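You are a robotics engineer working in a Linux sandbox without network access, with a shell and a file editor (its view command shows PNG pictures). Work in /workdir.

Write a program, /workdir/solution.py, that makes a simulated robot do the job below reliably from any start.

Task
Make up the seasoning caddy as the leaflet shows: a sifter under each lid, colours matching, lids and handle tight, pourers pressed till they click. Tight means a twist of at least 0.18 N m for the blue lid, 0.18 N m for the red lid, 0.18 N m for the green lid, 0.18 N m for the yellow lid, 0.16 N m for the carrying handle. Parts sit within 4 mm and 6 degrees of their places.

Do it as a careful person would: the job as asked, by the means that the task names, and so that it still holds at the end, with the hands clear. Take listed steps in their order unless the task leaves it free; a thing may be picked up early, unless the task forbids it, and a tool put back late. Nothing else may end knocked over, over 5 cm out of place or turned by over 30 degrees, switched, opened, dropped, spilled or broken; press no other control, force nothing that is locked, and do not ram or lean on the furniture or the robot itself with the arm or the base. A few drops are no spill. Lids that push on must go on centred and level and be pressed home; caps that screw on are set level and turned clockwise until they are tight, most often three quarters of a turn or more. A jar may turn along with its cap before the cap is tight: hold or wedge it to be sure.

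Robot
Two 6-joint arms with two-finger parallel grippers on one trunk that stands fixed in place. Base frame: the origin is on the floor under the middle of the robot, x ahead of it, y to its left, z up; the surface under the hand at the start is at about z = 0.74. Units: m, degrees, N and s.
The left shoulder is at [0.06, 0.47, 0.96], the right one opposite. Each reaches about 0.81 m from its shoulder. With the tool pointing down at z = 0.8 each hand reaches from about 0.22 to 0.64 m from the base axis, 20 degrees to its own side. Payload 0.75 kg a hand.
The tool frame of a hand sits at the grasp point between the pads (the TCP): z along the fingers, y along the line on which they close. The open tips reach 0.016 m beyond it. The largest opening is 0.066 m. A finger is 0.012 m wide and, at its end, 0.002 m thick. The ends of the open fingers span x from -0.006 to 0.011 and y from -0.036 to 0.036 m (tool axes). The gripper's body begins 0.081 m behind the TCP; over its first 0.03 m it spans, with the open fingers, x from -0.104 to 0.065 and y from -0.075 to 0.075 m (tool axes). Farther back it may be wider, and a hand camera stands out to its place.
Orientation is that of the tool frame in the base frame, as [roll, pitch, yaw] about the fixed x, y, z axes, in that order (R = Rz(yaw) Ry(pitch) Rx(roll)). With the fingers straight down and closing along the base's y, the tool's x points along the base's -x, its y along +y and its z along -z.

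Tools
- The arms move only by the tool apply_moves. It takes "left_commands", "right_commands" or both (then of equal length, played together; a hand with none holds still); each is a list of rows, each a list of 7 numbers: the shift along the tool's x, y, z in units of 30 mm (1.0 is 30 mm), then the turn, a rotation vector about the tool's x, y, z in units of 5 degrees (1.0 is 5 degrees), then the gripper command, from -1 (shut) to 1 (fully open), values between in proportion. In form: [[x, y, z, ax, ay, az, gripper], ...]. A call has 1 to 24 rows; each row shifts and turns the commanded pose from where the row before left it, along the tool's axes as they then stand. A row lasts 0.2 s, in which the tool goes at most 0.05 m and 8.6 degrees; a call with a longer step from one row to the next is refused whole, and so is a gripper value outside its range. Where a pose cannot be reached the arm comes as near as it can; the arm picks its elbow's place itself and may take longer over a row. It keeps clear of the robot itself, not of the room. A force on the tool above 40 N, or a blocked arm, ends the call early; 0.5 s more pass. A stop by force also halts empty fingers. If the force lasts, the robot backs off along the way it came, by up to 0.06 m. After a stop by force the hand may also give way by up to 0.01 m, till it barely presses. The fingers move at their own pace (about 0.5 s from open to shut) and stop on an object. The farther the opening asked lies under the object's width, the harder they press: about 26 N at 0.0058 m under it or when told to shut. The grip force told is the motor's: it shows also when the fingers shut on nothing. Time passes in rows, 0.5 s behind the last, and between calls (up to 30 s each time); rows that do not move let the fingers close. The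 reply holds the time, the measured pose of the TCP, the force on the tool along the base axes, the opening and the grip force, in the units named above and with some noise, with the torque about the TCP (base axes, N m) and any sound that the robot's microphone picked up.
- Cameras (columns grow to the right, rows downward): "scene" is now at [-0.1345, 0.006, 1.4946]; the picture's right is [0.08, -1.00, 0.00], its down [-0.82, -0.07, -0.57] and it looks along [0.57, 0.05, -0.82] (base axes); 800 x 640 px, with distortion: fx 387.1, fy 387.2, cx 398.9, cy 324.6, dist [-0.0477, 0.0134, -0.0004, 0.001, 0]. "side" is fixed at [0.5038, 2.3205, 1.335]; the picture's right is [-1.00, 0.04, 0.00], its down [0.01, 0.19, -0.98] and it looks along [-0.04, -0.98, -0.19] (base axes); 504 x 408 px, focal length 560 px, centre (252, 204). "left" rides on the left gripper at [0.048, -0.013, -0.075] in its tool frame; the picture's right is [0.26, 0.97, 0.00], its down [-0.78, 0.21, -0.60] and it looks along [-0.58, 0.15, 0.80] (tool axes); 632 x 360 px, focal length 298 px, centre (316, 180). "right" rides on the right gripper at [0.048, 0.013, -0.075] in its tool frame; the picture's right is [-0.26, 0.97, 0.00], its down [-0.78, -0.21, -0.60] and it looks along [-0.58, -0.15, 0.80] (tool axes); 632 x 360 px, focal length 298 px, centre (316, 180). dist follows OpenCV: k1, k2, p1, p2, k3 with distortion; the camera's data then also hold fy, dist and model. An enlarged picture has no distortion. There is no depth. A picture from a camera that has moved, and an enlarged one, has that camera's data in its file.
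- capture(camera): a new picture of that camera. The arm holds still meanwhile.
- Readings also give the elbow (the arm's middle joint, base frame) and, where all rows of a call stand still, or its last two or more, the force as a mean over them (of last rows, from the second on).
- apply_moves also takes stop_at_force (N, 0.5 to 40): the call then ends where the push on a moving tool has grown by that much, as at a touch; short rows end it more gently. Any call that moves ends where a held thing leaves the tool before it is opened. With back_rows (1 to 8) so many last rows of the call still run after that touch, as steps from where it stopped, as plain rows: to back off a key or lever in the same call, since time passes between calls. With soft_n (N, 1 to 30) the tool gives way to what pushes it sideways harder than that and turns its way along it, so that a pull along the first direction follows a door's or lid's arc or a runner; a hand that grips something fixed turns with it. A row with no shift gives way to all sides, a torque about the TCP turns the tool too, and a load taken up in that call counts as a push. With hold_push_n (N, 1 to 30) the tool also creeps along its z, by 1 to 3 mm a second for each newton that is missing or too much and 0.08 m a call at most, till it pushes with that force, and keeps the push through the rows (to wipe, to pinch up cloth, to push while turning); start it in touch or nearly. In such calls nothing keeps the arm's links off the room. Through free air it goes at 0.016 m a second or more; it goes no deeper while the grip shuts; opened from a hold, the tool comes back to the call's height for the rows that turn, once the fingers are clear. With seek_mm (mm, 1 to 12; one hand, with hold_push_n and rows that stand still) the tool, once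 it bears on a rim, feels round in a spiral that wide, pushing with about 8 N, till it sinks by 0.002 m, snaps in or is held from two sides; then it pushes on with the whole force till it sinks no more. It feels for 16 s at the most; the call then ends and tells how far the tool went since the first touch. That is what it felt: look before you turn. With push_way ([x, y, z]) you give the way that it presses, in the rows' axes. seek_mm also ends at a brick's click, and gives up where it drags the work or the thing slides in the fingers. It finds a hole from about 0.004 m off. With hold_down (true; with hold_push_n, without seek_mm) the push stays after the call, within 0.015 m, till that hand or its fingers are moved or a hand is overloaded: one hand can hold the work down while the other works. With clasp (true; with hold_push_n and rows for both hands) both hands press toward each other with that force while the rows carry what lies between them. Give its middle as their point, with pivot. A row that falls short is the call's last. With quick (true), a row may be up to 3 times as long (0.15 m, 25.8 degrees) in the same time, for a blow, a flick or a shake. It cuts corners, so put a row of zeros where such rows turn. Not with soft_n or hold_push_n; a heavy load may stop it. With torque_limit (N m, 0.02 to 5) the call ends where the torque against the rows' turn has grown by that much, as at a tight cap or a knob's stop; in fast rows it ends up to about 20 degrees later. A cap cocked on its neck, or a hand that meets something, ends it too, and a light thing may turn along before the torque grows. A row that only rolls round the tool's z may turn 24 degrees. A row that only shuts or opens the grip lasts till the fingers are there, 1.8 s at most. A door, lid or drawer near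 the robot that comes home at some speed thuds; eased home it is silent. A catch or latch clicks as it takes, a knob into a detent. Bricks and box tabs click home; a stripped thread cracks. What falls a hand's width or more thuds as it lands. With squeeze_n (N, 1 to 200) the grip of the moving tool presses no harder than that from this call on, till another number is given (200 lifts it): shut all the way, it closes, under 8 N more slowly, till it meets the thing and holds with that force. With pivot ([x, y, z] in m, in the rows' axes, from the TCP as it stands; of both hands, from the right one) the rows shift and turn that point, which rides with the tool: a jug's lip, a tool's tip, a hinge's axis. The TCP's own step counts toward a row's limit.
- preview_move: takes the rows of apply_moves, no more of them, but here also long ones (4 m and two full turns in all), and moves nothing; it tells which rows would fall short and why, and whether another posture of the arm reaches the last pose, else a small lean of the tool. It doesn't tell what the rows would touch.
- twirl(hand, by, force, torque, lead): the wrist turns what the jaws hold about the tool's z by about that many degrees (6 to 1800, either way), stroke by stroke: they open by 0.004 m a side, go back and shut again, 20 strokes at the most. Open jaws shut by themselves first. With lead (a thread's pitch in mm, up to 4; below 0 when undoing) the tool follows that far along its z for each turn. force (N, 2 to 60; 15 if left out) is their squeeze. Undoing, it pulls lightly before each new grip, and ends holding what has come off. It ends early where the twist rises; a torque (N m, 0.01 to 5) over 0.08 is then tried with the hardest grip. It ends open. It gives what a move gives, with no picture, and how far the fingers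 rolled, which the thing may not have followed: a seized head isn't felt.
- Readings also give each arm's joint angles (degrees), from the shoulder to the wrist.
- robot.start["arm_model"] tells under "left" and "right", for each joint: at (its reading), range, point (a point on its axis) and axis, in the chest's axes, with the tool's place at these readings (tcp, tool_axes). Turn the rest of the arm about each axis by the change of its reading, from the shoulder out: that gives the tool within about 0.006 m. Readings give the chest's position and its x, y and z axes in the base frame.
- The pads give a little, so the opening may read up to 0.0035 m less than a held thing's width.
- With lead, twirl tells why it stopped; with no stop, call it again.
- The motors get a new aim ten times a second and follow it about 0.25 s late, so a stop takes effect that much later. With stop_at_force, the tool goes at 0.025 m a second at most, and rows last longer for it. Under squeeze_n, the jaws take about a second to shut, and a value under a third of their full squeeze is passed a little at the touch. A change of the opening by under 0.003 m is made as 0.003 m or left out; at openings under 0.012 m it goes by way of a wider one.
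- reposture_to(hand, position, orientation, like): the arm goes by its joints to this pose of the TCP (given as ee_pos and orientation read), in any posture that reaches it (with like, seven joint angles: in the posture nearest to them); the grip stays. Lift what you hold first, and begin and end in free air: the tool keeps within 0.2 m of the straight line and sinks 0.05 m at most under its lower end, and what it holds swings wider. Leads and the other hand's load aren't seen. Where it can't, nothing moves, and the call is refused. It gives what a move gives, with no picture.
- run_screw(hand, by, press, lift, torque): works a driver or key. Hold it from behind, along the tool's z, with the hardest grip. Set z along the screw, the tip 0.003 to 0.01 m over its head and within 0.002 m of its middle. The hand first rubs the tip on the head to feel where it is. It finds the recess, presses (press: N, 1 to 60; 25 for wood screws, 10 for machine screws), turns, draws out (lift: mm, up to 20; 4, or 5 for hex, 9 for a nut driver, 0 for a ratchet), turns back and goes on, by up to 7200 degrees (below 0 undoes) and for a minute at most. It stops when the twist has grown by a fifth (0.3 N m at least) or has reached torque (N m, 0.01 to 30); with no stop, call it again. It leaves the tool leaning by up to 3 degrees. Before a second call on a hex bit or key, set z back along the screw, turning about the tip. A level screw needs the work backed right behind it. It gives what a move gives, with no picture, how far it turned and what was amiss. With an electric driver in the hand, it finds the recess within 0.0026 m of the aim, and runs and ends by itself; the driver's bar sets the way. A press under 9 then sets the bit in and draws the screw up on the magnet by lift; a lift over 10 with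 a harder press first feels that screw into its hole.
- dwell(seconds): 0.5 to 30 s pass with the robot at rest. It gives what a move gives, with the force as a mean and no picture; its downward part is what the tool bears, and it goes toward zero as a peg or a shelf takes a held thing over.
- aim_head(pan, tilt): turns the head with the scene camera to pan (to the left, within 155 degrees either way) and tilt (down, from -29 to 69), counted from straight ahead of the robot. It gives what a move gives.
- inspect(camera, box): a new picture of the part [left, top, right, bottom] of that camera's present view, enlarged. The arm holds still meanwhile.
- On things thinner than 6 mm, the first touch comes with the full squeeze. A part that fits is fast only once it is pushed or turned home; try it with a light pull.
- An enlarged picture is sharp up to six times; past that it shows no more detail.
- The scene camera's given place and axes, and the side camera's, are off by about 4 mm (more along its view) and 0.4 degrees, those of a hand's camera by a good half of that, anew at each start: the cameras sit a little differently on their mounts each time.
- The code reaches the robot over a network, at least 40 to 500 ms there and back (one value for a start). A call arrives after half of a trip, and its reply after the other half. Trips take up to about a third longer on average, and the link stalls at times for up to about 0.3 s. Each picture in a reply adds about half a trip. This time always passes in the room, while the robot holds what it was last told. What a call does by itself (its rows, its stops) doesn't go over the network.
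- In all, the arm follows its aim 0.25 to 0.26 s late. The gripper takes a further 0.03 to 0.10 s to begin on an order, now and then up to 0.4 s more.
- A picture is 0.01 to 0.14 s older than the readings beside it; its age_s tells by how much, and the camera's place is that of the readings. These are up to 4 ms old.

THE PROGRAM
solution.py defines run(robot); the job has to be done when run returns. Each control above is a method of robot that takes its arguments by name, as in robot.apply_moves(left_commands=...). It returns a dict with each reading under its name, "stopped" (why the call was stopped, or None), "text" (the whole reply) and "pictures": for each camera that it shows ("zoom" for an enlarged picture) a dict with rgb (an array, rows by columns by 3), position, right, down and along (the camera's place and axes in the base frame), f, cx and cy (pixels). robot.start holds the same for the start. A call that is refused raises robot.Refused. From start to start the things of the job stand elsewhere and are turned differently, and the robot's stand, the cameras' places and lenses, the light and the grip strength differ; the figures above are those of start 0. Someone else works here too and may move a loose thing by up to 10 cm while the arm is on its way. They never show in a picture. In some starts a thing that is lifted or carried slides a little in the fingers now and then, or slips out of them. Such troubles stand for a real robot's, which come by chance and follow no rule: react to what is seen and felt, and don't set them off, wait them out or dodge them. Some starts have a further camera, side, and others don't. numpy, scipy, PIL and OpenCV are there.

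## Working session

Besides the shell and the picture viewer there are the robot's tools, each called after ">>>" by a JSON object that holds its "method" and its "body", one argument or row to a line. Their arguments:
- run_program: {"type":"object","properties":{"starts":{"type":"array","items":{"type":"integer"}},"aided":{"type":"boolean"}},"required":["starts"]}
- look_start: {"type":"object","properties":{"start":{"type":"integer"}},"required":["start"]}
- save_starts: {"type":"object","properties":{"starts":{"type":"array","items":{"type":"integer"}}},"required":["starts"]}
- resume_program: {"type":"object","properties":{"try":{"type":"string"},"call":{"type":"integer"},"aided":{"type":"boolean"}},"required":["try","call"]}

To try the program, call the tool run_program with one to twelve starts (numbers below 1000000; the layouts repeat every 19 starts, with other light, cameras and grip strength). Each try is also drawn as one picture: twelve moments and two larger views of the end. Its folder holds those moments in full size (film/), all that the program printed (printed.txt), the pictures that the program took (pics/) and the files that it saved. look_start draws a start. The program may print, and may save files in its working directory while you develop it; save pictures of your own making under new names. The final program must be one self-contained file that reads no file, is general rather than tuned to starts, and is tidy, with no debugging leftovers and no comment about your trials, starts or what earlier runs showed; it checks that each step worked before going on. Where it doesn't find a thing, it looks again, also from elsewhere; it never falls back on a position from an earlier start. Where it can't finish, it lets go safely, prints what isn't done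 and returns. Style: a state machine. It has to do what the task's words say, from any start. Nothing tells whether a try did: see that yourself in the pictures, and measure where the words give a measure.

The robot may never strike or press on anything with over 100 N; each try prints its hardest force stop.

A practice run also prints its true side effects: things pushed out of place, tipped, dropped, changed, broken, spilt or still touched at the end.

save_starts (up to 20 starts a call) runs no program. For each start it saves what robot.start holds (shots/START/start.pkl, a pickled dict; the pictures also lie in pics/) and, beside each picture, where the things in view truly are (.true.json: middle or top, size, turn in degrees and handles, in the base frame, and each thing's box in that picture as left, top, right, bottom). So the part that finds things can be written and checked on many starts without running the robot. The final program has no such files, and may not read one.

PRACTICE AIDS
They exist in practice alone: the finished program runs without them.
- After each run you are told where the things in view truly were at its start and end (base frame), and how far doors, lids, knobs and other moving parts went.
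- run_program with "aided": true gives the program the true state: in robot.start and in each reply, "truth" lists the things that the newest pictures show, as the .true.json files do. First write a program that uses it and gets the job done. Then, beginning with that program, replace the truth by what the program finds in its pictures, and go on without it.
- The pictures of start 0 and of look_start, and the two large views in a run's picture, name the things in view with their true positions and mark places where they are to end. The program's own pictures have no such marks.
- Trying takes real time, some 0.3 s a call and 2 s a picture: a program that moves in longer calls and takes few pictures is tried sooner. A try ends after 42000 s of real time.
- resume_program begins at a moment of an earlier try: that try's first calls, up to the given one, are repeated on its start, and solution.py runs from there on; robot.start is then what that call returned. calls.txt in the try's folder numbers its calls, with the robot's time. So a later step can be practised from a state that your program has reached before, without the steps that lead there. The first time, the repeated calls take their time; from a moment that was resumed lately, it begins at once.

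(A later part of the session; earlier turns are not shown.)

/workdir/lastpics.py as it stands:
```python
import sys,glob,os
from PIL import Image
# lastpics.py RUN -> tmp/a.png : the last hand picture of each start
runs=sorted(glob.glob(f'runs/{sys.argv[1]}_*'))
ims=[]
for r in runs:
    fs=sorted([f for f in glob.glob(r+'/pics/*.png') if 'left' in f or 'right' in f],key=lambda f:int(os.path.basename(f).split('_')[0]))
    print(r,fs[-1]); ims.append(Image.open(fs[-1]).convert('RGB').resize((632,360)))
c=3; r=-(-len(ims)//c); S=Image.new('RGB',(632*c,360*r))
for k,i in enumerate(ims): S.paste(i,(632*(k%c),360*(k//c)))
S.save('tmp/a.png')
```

View /workdir/tmp/a.png

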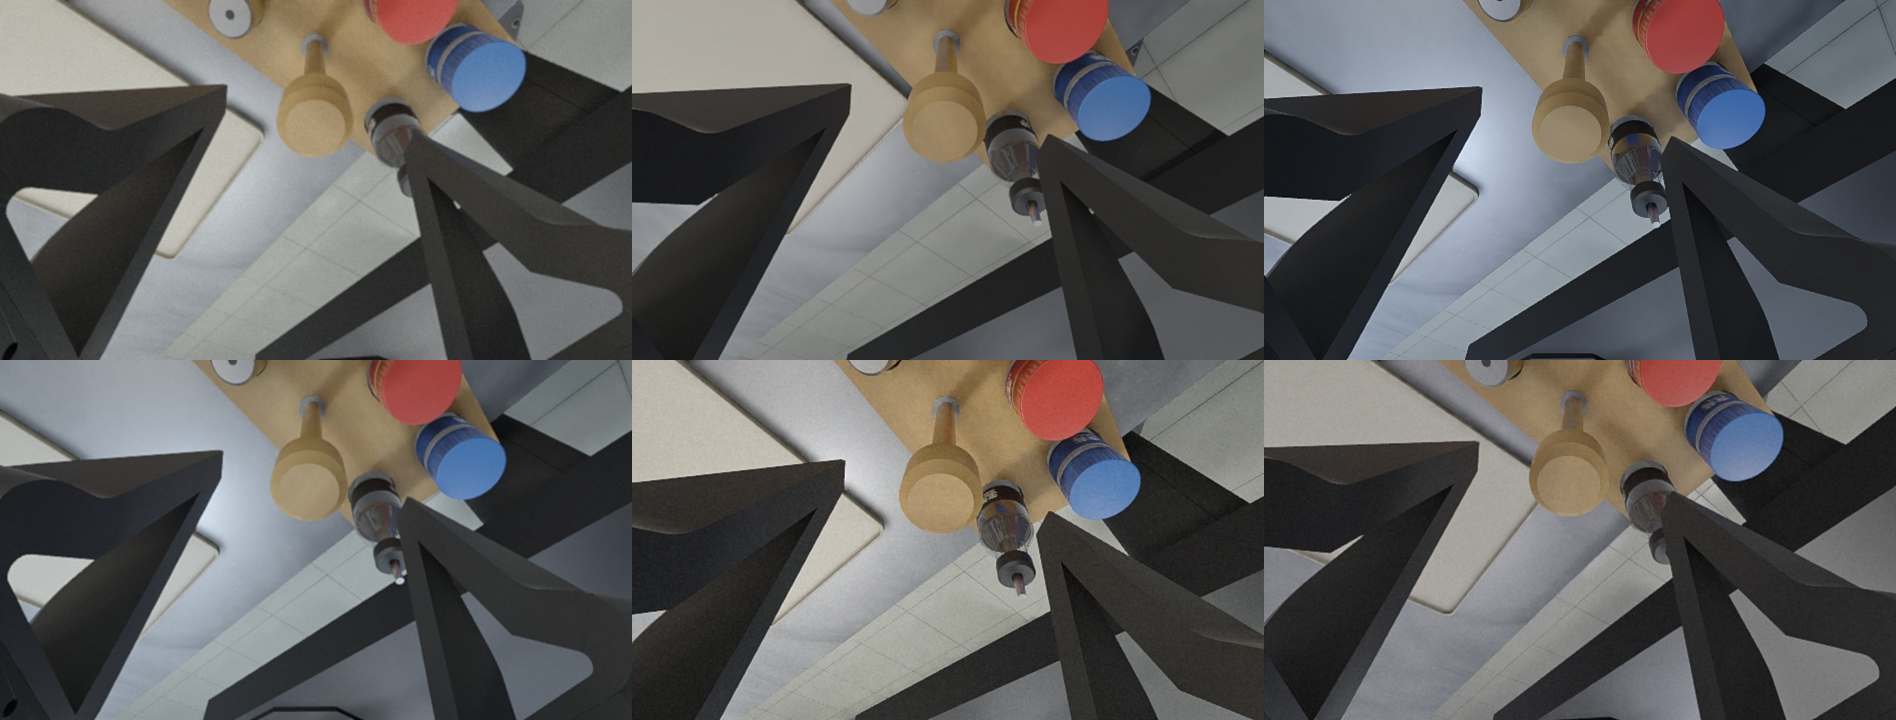

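View /workdir/runs/067_start86/film.png

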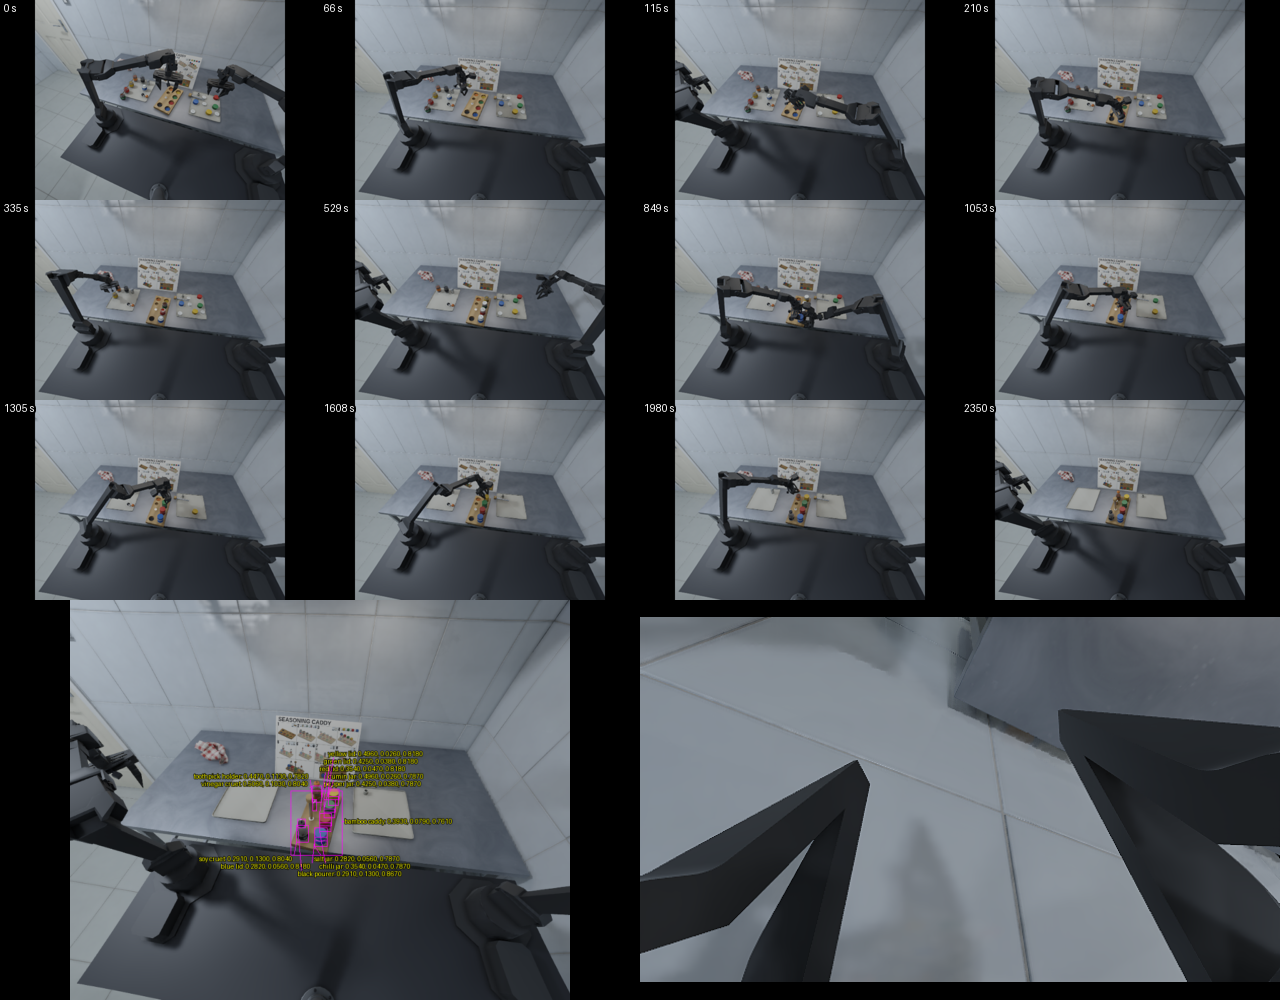

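>>> {"method": "run_program", "body": {
  "starts": [90,91,92,94,95,96]
}}

```text
start 90: the program ran to its end; ended at 2276 s after 1128 calls; force stops 0; side effects: none; picture: runs/068_start90/film.png
truly, at the start (base frame, m): bamboo caddy middle [0.486, 0.067, 0.761], turned -90.0 degrees; salt jar middle [0.516, 0.36, 0.779], turned 77.0 degrees; sifter middle [0.578, -0.184, 0.749], turned 111.0 degrees; chilli jar middle [0.427, 0.488, 0.779], turned 31.0 degrees; sifter middle [0.448, -0.217, 0.749], turned -90.0 degrees; pepper jar middle [0.448, 0.39, 0.779], turned -90.0 degrees; sifter middle [0.442, -0.336, 0.749], turned -165.0 degrees; cumin jar middle [0.542, 0.436, 0.779], turned -2.0 degrees; sifter middle [0.378, -0.331, 0.745], turned -15.0 degrees; soy cruet middle [0.628, 0.39, 0.796], turned -90.0 degrees; vinegar cruet middle [0.613, 0.475, 0.796], turned -163.0 degrees; toothpick holder middle [0.602, 0.324, 0.774], turned 114.0 degrees; blue lid middle [0.508, -0.152, 0.755], turned 12.0 degrees; red lid middle [0.621, -0.29, 0.755], turned -176.0 degrees; green lid middle [0.538, -0.335, 0.755], turned -90.0 degrees; yellow lid middle [0.538, -0.25, 0.755], turned -90.0 degrees
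truly, at the end (base frame, m): bamboo caddy middle [0.426, 0.08, 0.761], turned -7.0 degrees; salt jar middle [0.313, 0.056, 0.787], turned 115.0 degrees; chilli jar middle [0.386, 0.048, 0.787], turned 41.0 degrees; pepper jar middle [0.456, 0.037, 0.787], turned -21.0 degrees; cumin jar middle [0.528, 0.029, 0.787], turned 141.0 degrees; soy cruet middle [0.322, 0.13, 0.804], turned -129.0 degrees; vinegar cruet middle [0.538, 0.105, 0.804], turned 157.0 degrees; toothpick holder middle [0.481, 0.112, 0.782], turned 93.0 degrees; blue lid middle [0.313, 0.056, 0.818], turned 111.0 degrees; red lid middle [0.386, 0.048, 0.818], turned -54.0 degrees; green lid middle [0.456, 0.037, 0.818], turned 42.0 degrees; yellow lid middle [0.528, 0.029, 0.818], turned 73.0 degrees; black pourer middle [0.322, 0.13, 0.867], turned -161.0 degrees; orange pourer middle [0.538, 0.105, 0.867], turned 104.0 degrees; carrying handle middle [0.417, 0.111, 0.841], turned -104.0 degrees
blue jar: done
red jar: done
green jar: done
yellow jar: done
sifter on the blue jar: done
sifter on the red jar: done
sifter on the green jar: done
sifter on the yellow jar: done
blue lid: done
red lid: done
green lid: done
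yellow lid: done
black cruet: done
orange cruet: done
black pourer: done
orange pourer: done
holder: done
handle: the right hand cannot reach its seat
handle: done
The caddy is made up.

start 91: the program ran to its end; ended at 2033 s after 1094 calls; force stops 0; side effects: none; picture: runs/068_start91/film.png
truly, at the start (base frame, m): bamboo caddy middle [0.494, 0.171, 0.761], turned 8.0 degrees; salt jar middle [0.371, 0.482, 0.775], turned 73.0 degrees; sifter middle [0.409, -0.189, 0.749], turned 126.0 degrees; chilli jar middle [0.448, 0.575, 0.779], turned -90.0 degrees; sifter middle [0.432, -0.12, 0.749], turned -97.0 degrees; pepper jar middle [0.45, 0.473, 0.779], turned 9.0 degrees; sifter middle [0.598, -0.071, 0.749], turned 67.0 degrees; cumin jar middle [0.538, 0.575, 0.779], turned -90.0 degrees; sifter middle [0.416, -0.251, 0.749], turned -97.0 degrees; soy cruet middle [0.605, 0.487, 0.796], turned 2.0 degrees; vinegar cruet middle [0.628, 0.575, 0.796], turned -90.0 degrees; toothpick holder middle [0.628, 0.405, 0.774], turned -90.0 degrees; blue lid middle [0.505, -0.061, 0.755], turned -7.0 degrees; red lid middle [0.618, -0.274, 0.755], turned 136.0 degrees; green lid middle [0.533, -0.251, 0.755], turned -31.0 degrees; yellow lid middle [0.502, -0.13, 0.755], turned 142.0 degrees
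truly, at the end (base frame, m): bamboo caddy middle [0.428, 0.081, 0.761], turned -5.0 degrees; salt jar middle [0.318, 0.054, 0.787], turned 146.0 degrees; chilli jar middle [0.39, 0.048, 0.787], turned -26.0 degrees; pepper jar middle [0.461, 0.039, 0.787], turned 19.0 degrees; cumin jar middle [0.533, 0.033, 0.787], turned 58.0 degrees; soy cruet middle [0.325, 0.128, 0.804], turned -47.0 degrees; vinegar cruet middle [0.539, 0.109, 0.804], turned -139.0 degrees; toothpick holder middle [0.48, 0.116, 0.782], turned -120.0 degrees; blue lid middle [0.318, 0.054, 0.818], turned 72.0 degrees; red lid middle [0.39, 0.048, 0.818], turned -100.0 degrees; green lid middle [0.461, 0.039, 0.818], turned 59.0 degrees; yellow lid middle [0.533, 0.033, 0.818], turned -61.0 degrees; black pourer middle [0.325, 0.128, 0.867], turned -148.0 degrees; orange pourer middle [0.539, 0.109, 0.867], turned 118.0 degrees; carrying handle middle [0.419, 0.112, 0.841], turned -91.0 degrees
blue jar: the caddy has moved
blue jar: done
red jar: done
green jar: done
yellow jar: done
sifter on the blue jar: done
sifter on the red jar: done
sifter on the green jar: done
sifter on the yellow jar: done
blue lid: done
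red lid: done
green lid: done
yellow lid: done
black cruet: done
orange cruet: done
black pourer: done
orange pourer: done
holder: done
handle: done
The caddy is made up.

start 92: the program ran to its end; ended at 2264 s after 1124 calls; force stops 0; side effects: none; picture: runs/068_start92/film.png
truly, at the start (base frame, m): bamboo caddy middle [0.531, 0.006, 0.761], turned -88.0 degrees; salt jar middle [0.538, 0.255, 0.779], turned -90.0 degrees; sifter middle [0.44, -0.208, 0.749], turned -93.0 degrees; chilli jar middle [0.451, 0.409, 0.779], turned 48.0 degrees; sifter middle [0.634, -0.331, 0.749], turned -98.0 degrees; pepper jar middle [0.448, 0.34, 0.779], turned -90.0 degrees; sifter middle [0.415, -0.399, 0.749], turned 140.0 degrees; cumin jar middle [0.373, 0.231, 0.775], turned 88.0 degrees; sifter middle [0.437, -0.276, 0.749], turned 118.0 degrees; soy cruet middle [0.628, 0.34, 0.796], turned -90.0 degrees; vinegar cruet middle [0.628, 0.425, 0.796], turned -90.0 degrees; toothpick holder middle [0.605, 0.245, 0.774], turned -78.0 degrees; blue lid middle [0.529, -0.227, 0.755], turned -93.0 degrees; red lid middle [0.604, -0.401, 0.755], turned -93.0 degrees; green lid middle [0.519, -0.397, 0.755], turned -93.0 degrees; yellow lid middle [0.524, -0.312, 0.755], turned -93.0 degrees
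truly, at the end (base frame, m): bamboo caddy middle [0.429, 0.076, 0.761], turned -10.0 degrees; salt jar middle [0.316, 0.058, 0.787], turned -25.0 degrees; chilli jar middle [0.388, 0.046, 0.787], turned -179.0 degrees; pepper jar middle [0.459, 0.032, 0.787], turned -1.0 degrees; cumin jar middle [0.53, 0.019, 0.787], turned -65.0 degrees; soy cruet middle [0.33, 0.132, 0.804], turned -129.0 degrees; vinegar cruet middle [0.542, 0.094, 0.804], turned -120.0 degrees; toothpick holder middle [0.486, 0.106, 0.782], turned -98.0 degrees; blue lid middle [0.316, 0.058, 0.818], turned 53.0 degrees; red lid middle [0.388, 0.046, 0.818], turned 80.0 degrees; green lid middle [0.459, 0.032, 0.818], turned 37.0 degrees; yellow lid middle [0.53, 0.019, 0.818], turned 136.0 degrees; black pourer middle [0.33, 0.132, 0.867], turned 91.0 degrees; orange pourer middle [0.542, 0.094, 0.867], turned 9.0 degrees; carrying handle middle [0.423, 0.107, 0.841], turned -69.0 degrees
blue jar: the caddy has moved
blue jar: done
red jar: done
green jar: done
yellow jar: done
sifter on the blue jar: done
sifter on the red jar: done
sifter on the green jar: done
sifter on the yellow jar: done
blue lid: done
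red lid: done
green lid: done
yellow lid: done
black cruet: done
orange cruet: done
black pourer: done
orange pourer: done
holder: done
handle: done
The caddy is made up.

start 94: the program ran to its end; ended at 2085 s after 1125 calls; force stops 0; side effects: none; picture: runs/068_start94/film.png
truly, at the start (base frame, m): bamboo caddy middle [0.446, 0.024, 0.761], turned -49.0 degrees; salt jar middle [0.464, 0.247, 0.779], turned 23.0 degrees; sifter middle [0.329, -0.294, 0.745], turned 51.0 degrees; chilli jar middle [0.398, 0.425, 0.779], turned -90.0 degrees; sifter middle [0.398, -0.267, 0.749], turned -90.0 degrees; pepper jar middle [0.389, 0.306, 0.779], turned 92.0 degrees; sifter middle [0.398, -0.333, 0.749], turned -90.0 degrees; cumin jar middle [0.487, 0.434, 0.779], turned 13.0 degrees; sifter middle [0.398, -0.399, 0.749], turned -90.0 degrees; soy cruet middle [0.552, 0.348, 0.796], turned -33.0 degrees; vinegar cruet middle [0.578, 0.425, 0.796], turned -90.0 degrees; toothpick holder middle [0.586, 0.228, 0.774], turned -141.0 degrees; blue lid middle [0.488, -0.215, 0.755], turned -90.0 degrees; red lid middle [0.589, -0.375, 0.755], turned -28.0 degrees; green lid middle [0.495, -0.402, 0.755], turned -37.0 degrees; yellow lid middle [0.458, -0.308, 0.755], turned 106.0 degrees
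truly, at the end (base frame, m): bamboo caddy middle [0.397, 0.082, 0.761], turned -10.0 degrees; salt jar middle [0.284, 0.064, 0.787], turned 87.0 degrees; chilli jar middle [0.356, 0.051, 0.787], turned -38.0 degrees; pepper jar middle [0.426, 0.038, 0.787], turned 142.0 degrees; cumin jar middle [0.498, 0.027, 0.787], turned 95.0 degrees; soy cruet middle [0.297, 0.139, 0.804], turned -73.0 degrees; vinegar cruet middle [0.51, 0.103, 0.804], turned -131.0 degrees; toothpick holder middle [0.453, 0.114, 0.782], turned -163.0 degrees; blue lid middle [0.284, 0.064, 0.818], turned 35.0 degrees; red lid middle [0.356, 0.051, 0.818], turned 81.0 degrees; green lid middle [0.426, 0.038, 0.818], turned 3.0 degrees; yellow lid middle [0.498, 0.027, 0.818], turned -80.0 degrees; black pourer middle [0.297, 0.139, 0.867], turned 40.0 degrees; orange pourer middle [0.51, 0.103, 0.867], turned 89.0 degrees; carrying handle middle [0.39, 0.114, 0.841], turned -104.0 degrees
blue jar: done
red jar: done
green jar: done
yellow jar: done
sifter on the blue jar: done
sifter on the red jar: done
sifter on the green jar: done
sifter on the yellow jar: done
blue lid: done
red lid: done
green lid: done
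yellow lid: done
black cruet: done
orange cruet: done
black pourer: done
orange pourer: done
holder: done
handle: done
The caddy is made up.

start 95: the program ran to its end; ended at 1920 s after 1064 calls; force stops 0; side effects: none; picture: runs/068_start95/film.png
truly, at the start (base frame, m): bamboo caddy middle [0.448, -0.01, 0.761], turned -170.0 degrees; salt jar middle [0.466, 0.286, 0.779], turned 54.0 degrees; sifter middle [0.468, -0.296, 0.749], turned -125.0 degrees; chilli jar middle [0.309, 0.276, 0.775], turned -66.0 degrees; sifter middle [0.37, -0.37, 0.749], turned 69.0 degrees; pepper jar middle [0.398, 0.29, 0.779], turned -90.0 degrees; sifter middle [0.372, -0.442, 0.749], turned 88.0 degrees; cumin jar middle [0.488, 0.375, 0.779], turned -90.0 degrees; sifter middle [0.328, -0.295, 0.745], turned 90.0 degrees; soy cruet middle [0.555, 0.277, 0.796], turned 126.0 degrees; vinegar cruet middle [0.561, 0.371, 0.796], turned -94.0 degrees; toothpick holder middle [0.555, 0.214, 0.774], turned -81.0 degrees; blue lid middle [0.592, -0.358, 0.755], turned -87.0 degrees; red lid middle [0.573, -0.435, 0.755], turned -90.0 degrees; green lid middle [0.488, -0.435, 0.755], turned -90.0 degrees; yellow lid middle [0.515, -0.372, 0.755], turned 86.0 degrees
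truly, at the end (base frame, m): bamboo caddy middle [0.389, 0.051, 0.761], turned -7.0 degrees; salt jar middle [0.277, 0.026, 0.787], turned 109.0 degrees; chilli jar middle [0.35, 0.019, 0.787], turned -23.0 degrees; pepper jar middle [0.42, 0.01, 0.787], turned -47.0 degrees; cumin jar middle [0.493, 0.001, 0.787], turned -57.0 degrees; soy cruet middle [0.288, 0.102, 0.804], turned 85.0 degrees; vinegar cruet middle [0.502, 0.076, 0.804], turned -124.0 degrees; toothpick holder middle [0.443, 0.085, 0.782], turned -101.0 degrees; blue lid middle [0.277, 0.026, 0.818], turned 48.0 degrees; red lid middle [0.35, 0.019, 0.818], turned 2.0 degrees; green lid middle [0.42, 0.01, 0.818], turned -5.0 degrees; yellow lid middle [0.493, 0.001, 0.818], turned -159.0 degrees; black pourer middle [0.288, 0.102, 0.867], turned 76.0 degrees; orange pourer middle [0.502, 0.076, 0.867], turned 178.0 degrees; carrying handle middle [0.381, 0.082, 0.841], turned -59.0 degrees
blue jar: done
red jar: done
green jar: done
yellow jar: done
sifter on the blue jar: done
sifter on the red jar: done
sifter on the green jar: done
sifter on the yellow jar: done
blue lid: done
red lid: done
green lid: done
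yellow lid: done
black cruet: done
orange cruet: done
black pourer: done
orange pourer: done
holder: done
handle: done
The caddy is made up.

start 96: the program ran to its end; ended at 2269 s after 1159 calls; force stops 0; side effects: none; picture: runs/068_start96/film.png
truly, at the start (base frame, m): bamboo caddy middle [0.452, 0.16, 0.761], turned -177.0 degrees; salt jar middle [0.488, 0.305, 0.779], turned -90.0 degrees; sifter middle [0.398, -0.151, 0.749], turned -90.0 degrees; chilli jar middle [0.384, 0.466, 0.779], turned -155.0 degrees; sifter middle [0.398, -0.217, 0.749], turned -90.0 degrees; pepper jar middle [0.376, 0.38, 0.779], turned -91.0 degrees; sifter middle [0.388, -0.328, 0.749], turned 85.0 degrees; cumin jar middle [0.488, 0.475, 0.779], turned -90.0 degrees; sifter middle [0.325, -0.182, 0.745], turned -35.0 degrees; soy cruet middle [0.549, 0.37, 0.796], turned -12.0 degrees; vinegar cruet middle [0.578, 0.475, 0.796], turned -90.0 degrees; toothpick holder middle [0.561, 0.287, 0.774], turned 19.0 degrees; blue lid middle [0.488, -0.165, 0.755], turned -90.0 degrees; red lid middle [0.589, -0.337, 0.755], turned 4.0 degrees; green lid middle [0.495, -0.276, 0.755], turned 76.0 degrees; yellow lid middle [0.564, -0.25, 0.755], turned 93.0 degrees
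truly, at the end (base frame, m): bamboo caddy middle [0.391, 0.077, 0.761], turned -9.0 degrees; salt jar middle [0.278, 0.057, 0.787], turned -43.0 degrees; sifter middle [0.35, 0.047, 0.821], turned 92.0 degrees; chilli jar middle [0.35, 0.047, 0.787], turned -52.0 degrees; sifter middle [0.278, 0.057, 0.821], turned 25.0 degrees; pepper jar middle [0.421, 0.033, 0.787], turned -26.0 degrees; sifter middle [0.492, 0.022, 0.821], turned -100.0 degrees; cumin jar middle [0.492, 0.023, 0.787], turned -8.0 degrees; sifter middle [0.42, 0.033, 0.821], turned 129.0 degrees; soy cruet middle [0.292, 0.132, 0.804], turned -52.0 degrees; vinegar cruet middle [0.504, 0.096, 0.804], turned -130.0 degrees; toothpick holder middle [0.447, 0.107, 0.782], turned -2.0 degrees; blue lid middle [0.278, 0.057, 0.818], turned 35.0 degrees; red lid middle [0.35, 0.047, 0.818], turned -156.0 degrees; green lid middle [0.421, 0.033, 0.818], turned -140.0 degrees; yellow lid middle [0.492, 0.023, 0.818], turned -105.0 degrees
blue jar: done
red jar: done
green jar: done
yellow jar: done
sifter on the blue jar: done
sifter on the red jar: done
sifter on the green jar: done
sifter on the yellow jar: done
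blue lid: done
red lid: done
green lid: done
yellow lid: done
black cruet: done
orange cruet: done
black pourer: no hand can bring it
black pourer: it is nowhere to be seen
black cruet: done
black pourer: done
orange pourer: done
holder: done
handle: done
The caddy is made up.
```

```bash
cd /workdir; md5sum solution.py runs/068_start96/solution.py runs/067_start83/solution.py; python3 lastpics.py 068; ls runs/068_start96/pics | grep -c png; ls runs/068_start96/pics | grep png | sort -n | awk -F_ '$1>880 && $1<1090' | tr '\n' ' '
```

```text
9896723c7e5e2f78f3ced5f19c809e73  solution.py
9896723c7e5e2f78f3ced5f19c809e73  runs/068_start96/solution.py
9896723c7e5e2f78f3ced5f19c809e73  runs/067_start83/solution.py
runs/068_start90 runs/068_start90/pics/1188_left.png
runs/068_start91 runs/068_start91/pics/1155_left.png
runs/068_start92 runs/068_start92/pics/1186_left.png
runs/068_start94 runs/068_start94/pics/1184_left.png
runs/068_start95 runs/068_start95/pics/1122_left.png
runs/068_start96 runs/068_start96/pics/1221_left.png
212
882_left.png 885_zoom.png 886_zoom.png 888_left.png 896_left.png 898_left.png 902_left.png 906_left.png 910_zoom.png 911_zoom.png 912_zoom.png 913_zoom.png 914_zoom.png 916_left.png 918_left.png 921_left.png 923_left.png 925_left.png 927_left.png 929_left.png 931_left.png 936_right.png 938_right.png 941_right.png 943_right.png 945_right.png 947_right.png 949_right.png 951_right.png 956_zoom.png 957_zoom.png 958_zoom.png 961_right.png 966_zoom.png 967_zoom.png 970_left.png 981_left.png 983_left.png 987_left.png 991_left.png 993_left.png 1004_left.png 1008_zoom.png 1009_zoom.png 1012_left.png 1022_left.png 1024_left.png 1030_left.png 1034_left.png 1036_left.png 1048_left.png 1052_zoom.png 1053_zoom.png 1055_left.png 1065_left.png 1067_left.png 1071_left.png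 1075_left.png 1079_zoom.png 1080_zoom.png 1083_right.png 
```

View /workdir/runs/068_start96/film.png

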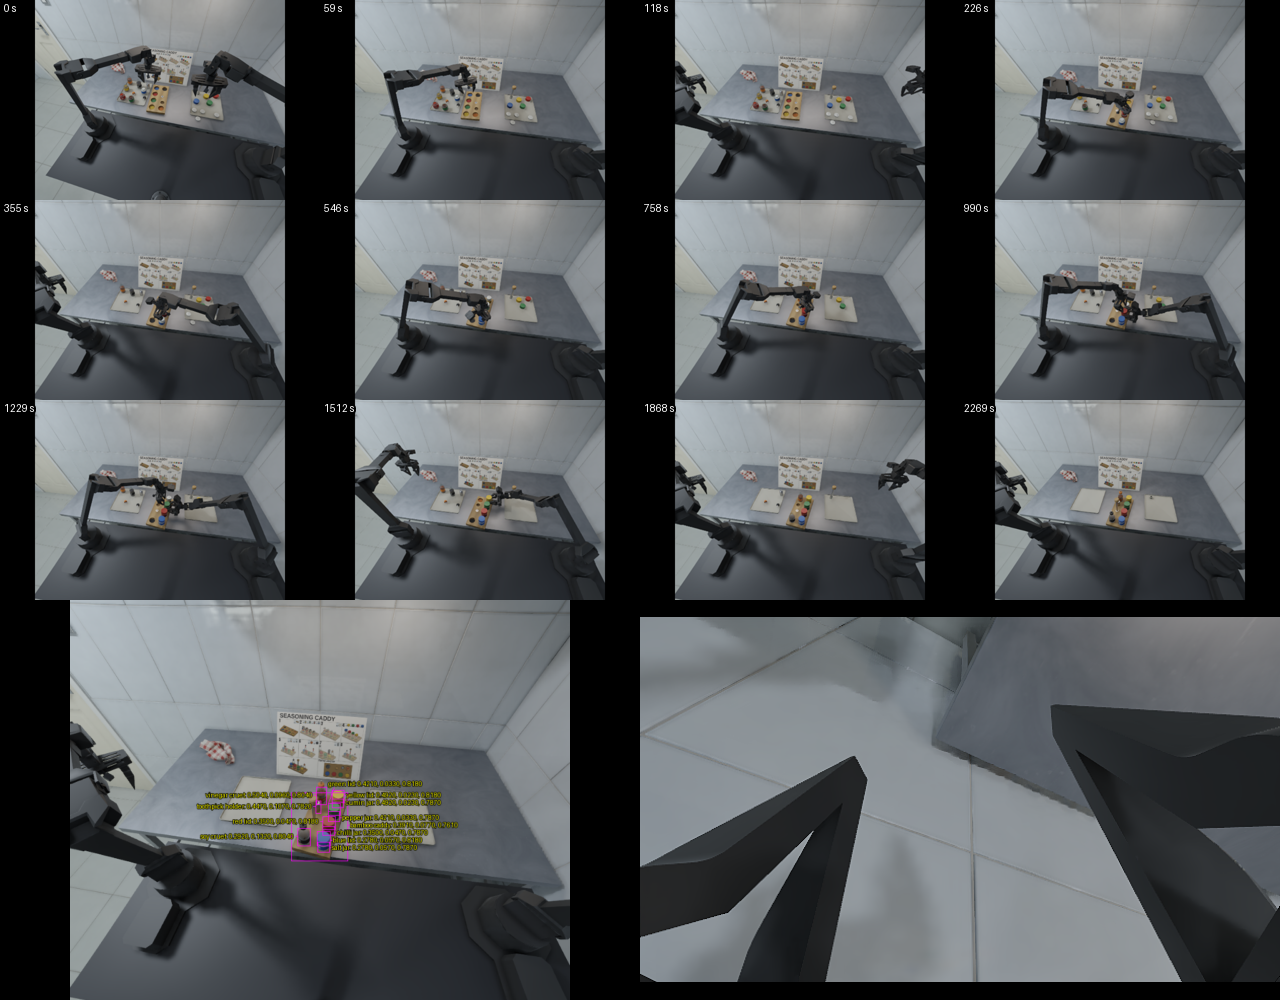

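```bash
cd /workdir && cat > tmp/m.py <<'E'
import sys
from PIL import Image, ImageDraw
out=sys.argv[1]; fs=sys.argv[2:]
W,H=632,400; c=3; r=-(-len(fs)//c); S=Image.new('RGB',(W*c,H*r))
for k,f in enumerate(fs):
    run,name=f.split(':'); i=Image.open(f'runs/{run}/pics/{name}.png').convert('RGB'); i.thumbnail((W,H)); ImageDraw.Draw(i).text((4,4),f,fill=(255,255,0)); S.paste(i,(W*(k%c),H*(k//c)))
S.save(out)
E
python3 tmp/m.py tmp/b.png 068_start96:885_zoom 068_start96:910_zoom 068_start96:956_zoom 068_start96:970_left 068_start96:1004_left 068_start96:1048_left
for r in 067_start86 068_start90; do ls runs/$r/pics | grep png | sort -n | awk -F_ '$1>930' | tr '\n' ' '; echo; done; for r in 067_start88 068_start91 068_start92; do ls runs/$r/pics | grep png | sort -n | awk -F_ '$1<230' | tr '\n' ' '; echo; done
```

```text
935_left.png 939_left.png 943_zoom.png 944_zoom.png 948_left.png 958_left.png 960_left.png 965_left.png 969_left.png 972_left.png 985_left.png 989_zoom.png 990_zoom.png 992_left.png 1000_left.png 1002_left.png 1010_left.png 1014_left.png 1016_left.png 1026_left.png 1030_zoom.png 1031_zoom.png 1033_left.png 1042_left.png 1044_left.png 1049_left.png 1053_left.png 1057_zoom.png 1058_zoom.png 1061_right.png 1080_zoom.png 1081_zoom.png 1084_right.png 1092_right.png 1094_right.png 1099_right.png 1103_right.png 1109_left.png 1221_left.png 
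931_left.png 933_left.png 944_left.png 948_zoom.png 949_zoom.png 953_left.png 962_left.png 964_left.png 970_left.png 974_left.png 976_left.png 988_left.png 992_zoom.png 993_zoom.png 995_left.png 1003_left.png 1005_left.png 1011_left.png 1016_left.png 1020_zoom.png 1021_zoom.png 1024_right.png 1044_zoom.png 1045_zoom.png 1047_right.png 1056_right.png 1058_right.png 1064_right.png 1068_right.png 1075_left.png 1188_left.png 
000_left.png 000_right.png 000_scene.png 000_side.png 009_scene.png 010_zoom.png 011_zoom.png 012_zoom.png 013_zoom.png 014_zoom.png 015_zoom.png 018_left.png 020_left.png 023_left.png 025_left.png 028_left.png 030_left.png 033_left.png 039_left.png 046_right.png 048_right.png 051_right.png 054_right.png 056_right.png 059_right.png 061_right.png 065_right.png 069_zoom.png 070_zoom.png 074_right.png 089_zoom.png 090_zoom.png 093_left.png 102_left.png 104_left.png 108_left.png 113_left.png 117_zoom.png 118_zoom.png 121_left.png 129_left.png 131_left.png 139_left.png 144_left.png 148_zoom.png 149_zoom.png 152_left.png 161_left.png 164_left.png 169_left.png 173_left.png 178_zoom.png 179_zoom.png 181_left.png 190_zoom.png 191_zoom.png 192_zoom.png 195_left.png 203_left.png 206_left.png 214_left.png 218_left.png 223_zoom.png 224_zoom.png 227_right.png 
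000_left.png 000_right.png 000_scene.png 000_side.png 009_scene.png 010_zoom.png 011_zoom.png 012_zoom.png 013_zoom.png 014_zoom.png 015_zoom.png 018_left.png 020_left.png 023_left.png 025_left.png 028_left.png 030_left.png 034_left.png 038_left.png 045_right.png 048_right.png 050_right.png 053_right.png 055_right.png 058_right.png 060_right.png 063_right.png 067_zoom.png 068_zoom.png 072_left.png 083_zoom.png 084_zoom.png 088_left.png 101_zoom.png 102_zoom.png 105_left.png 115_left.png 117_left.png 122_left.png 126_left.png 131_zoom.png 132_zoom.png 134_left.png 145_left.png 147_left.png 152_left.png 156_left.png 161_zoom.png 162_zoom.png 164_left.png 173_left.png 175_left.png 180_left.png 184_left.png 188_zoom.png 189_zoom.png 192_left.png 201_left.png 203_left.png 208_left.png 212_left.png 217_zoom.png 218_zoom.png 221_right.png 229_right.png 
000_left.png 000_right.png 000_scene.png 000_side.png 009_scene.png 010_zoom.png 011_zoom.png 012_zoom.png 013_zoom.png 014_zoom.png 015_zoom.png 018_left.png 020_left.png 023_left.png 025_left.png 028_left.png 033_left.png 035_left.png 038_left.png 045_right.png 047_right.png 050_right.png 053_right.png 055_right.png 059_right.png 062_right.png 064_right.png 068_zoom.png 069_zoom.png 073_right.png 084_zoom.png 085_zoom.png 089_right.png 105_zoom.png 107_zoom.png 111_left.png 126_zoom.png 127_zoom.png 130_left.png 138_left.png 140_left.png 144_left.png 148_left.png 153_zoom.png 154_zoom.png 157_left.png 164_left.png 167_left.png 171_left.png 175_left.png 180_zoom.png 181_zoom.png 183_left.png 191_left.png 193_left.png 198_left.png 203_left.png 207_zoom.png 208_zoom.png 212_left.png 220_left.png 222_left.png 227_left.png 
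```

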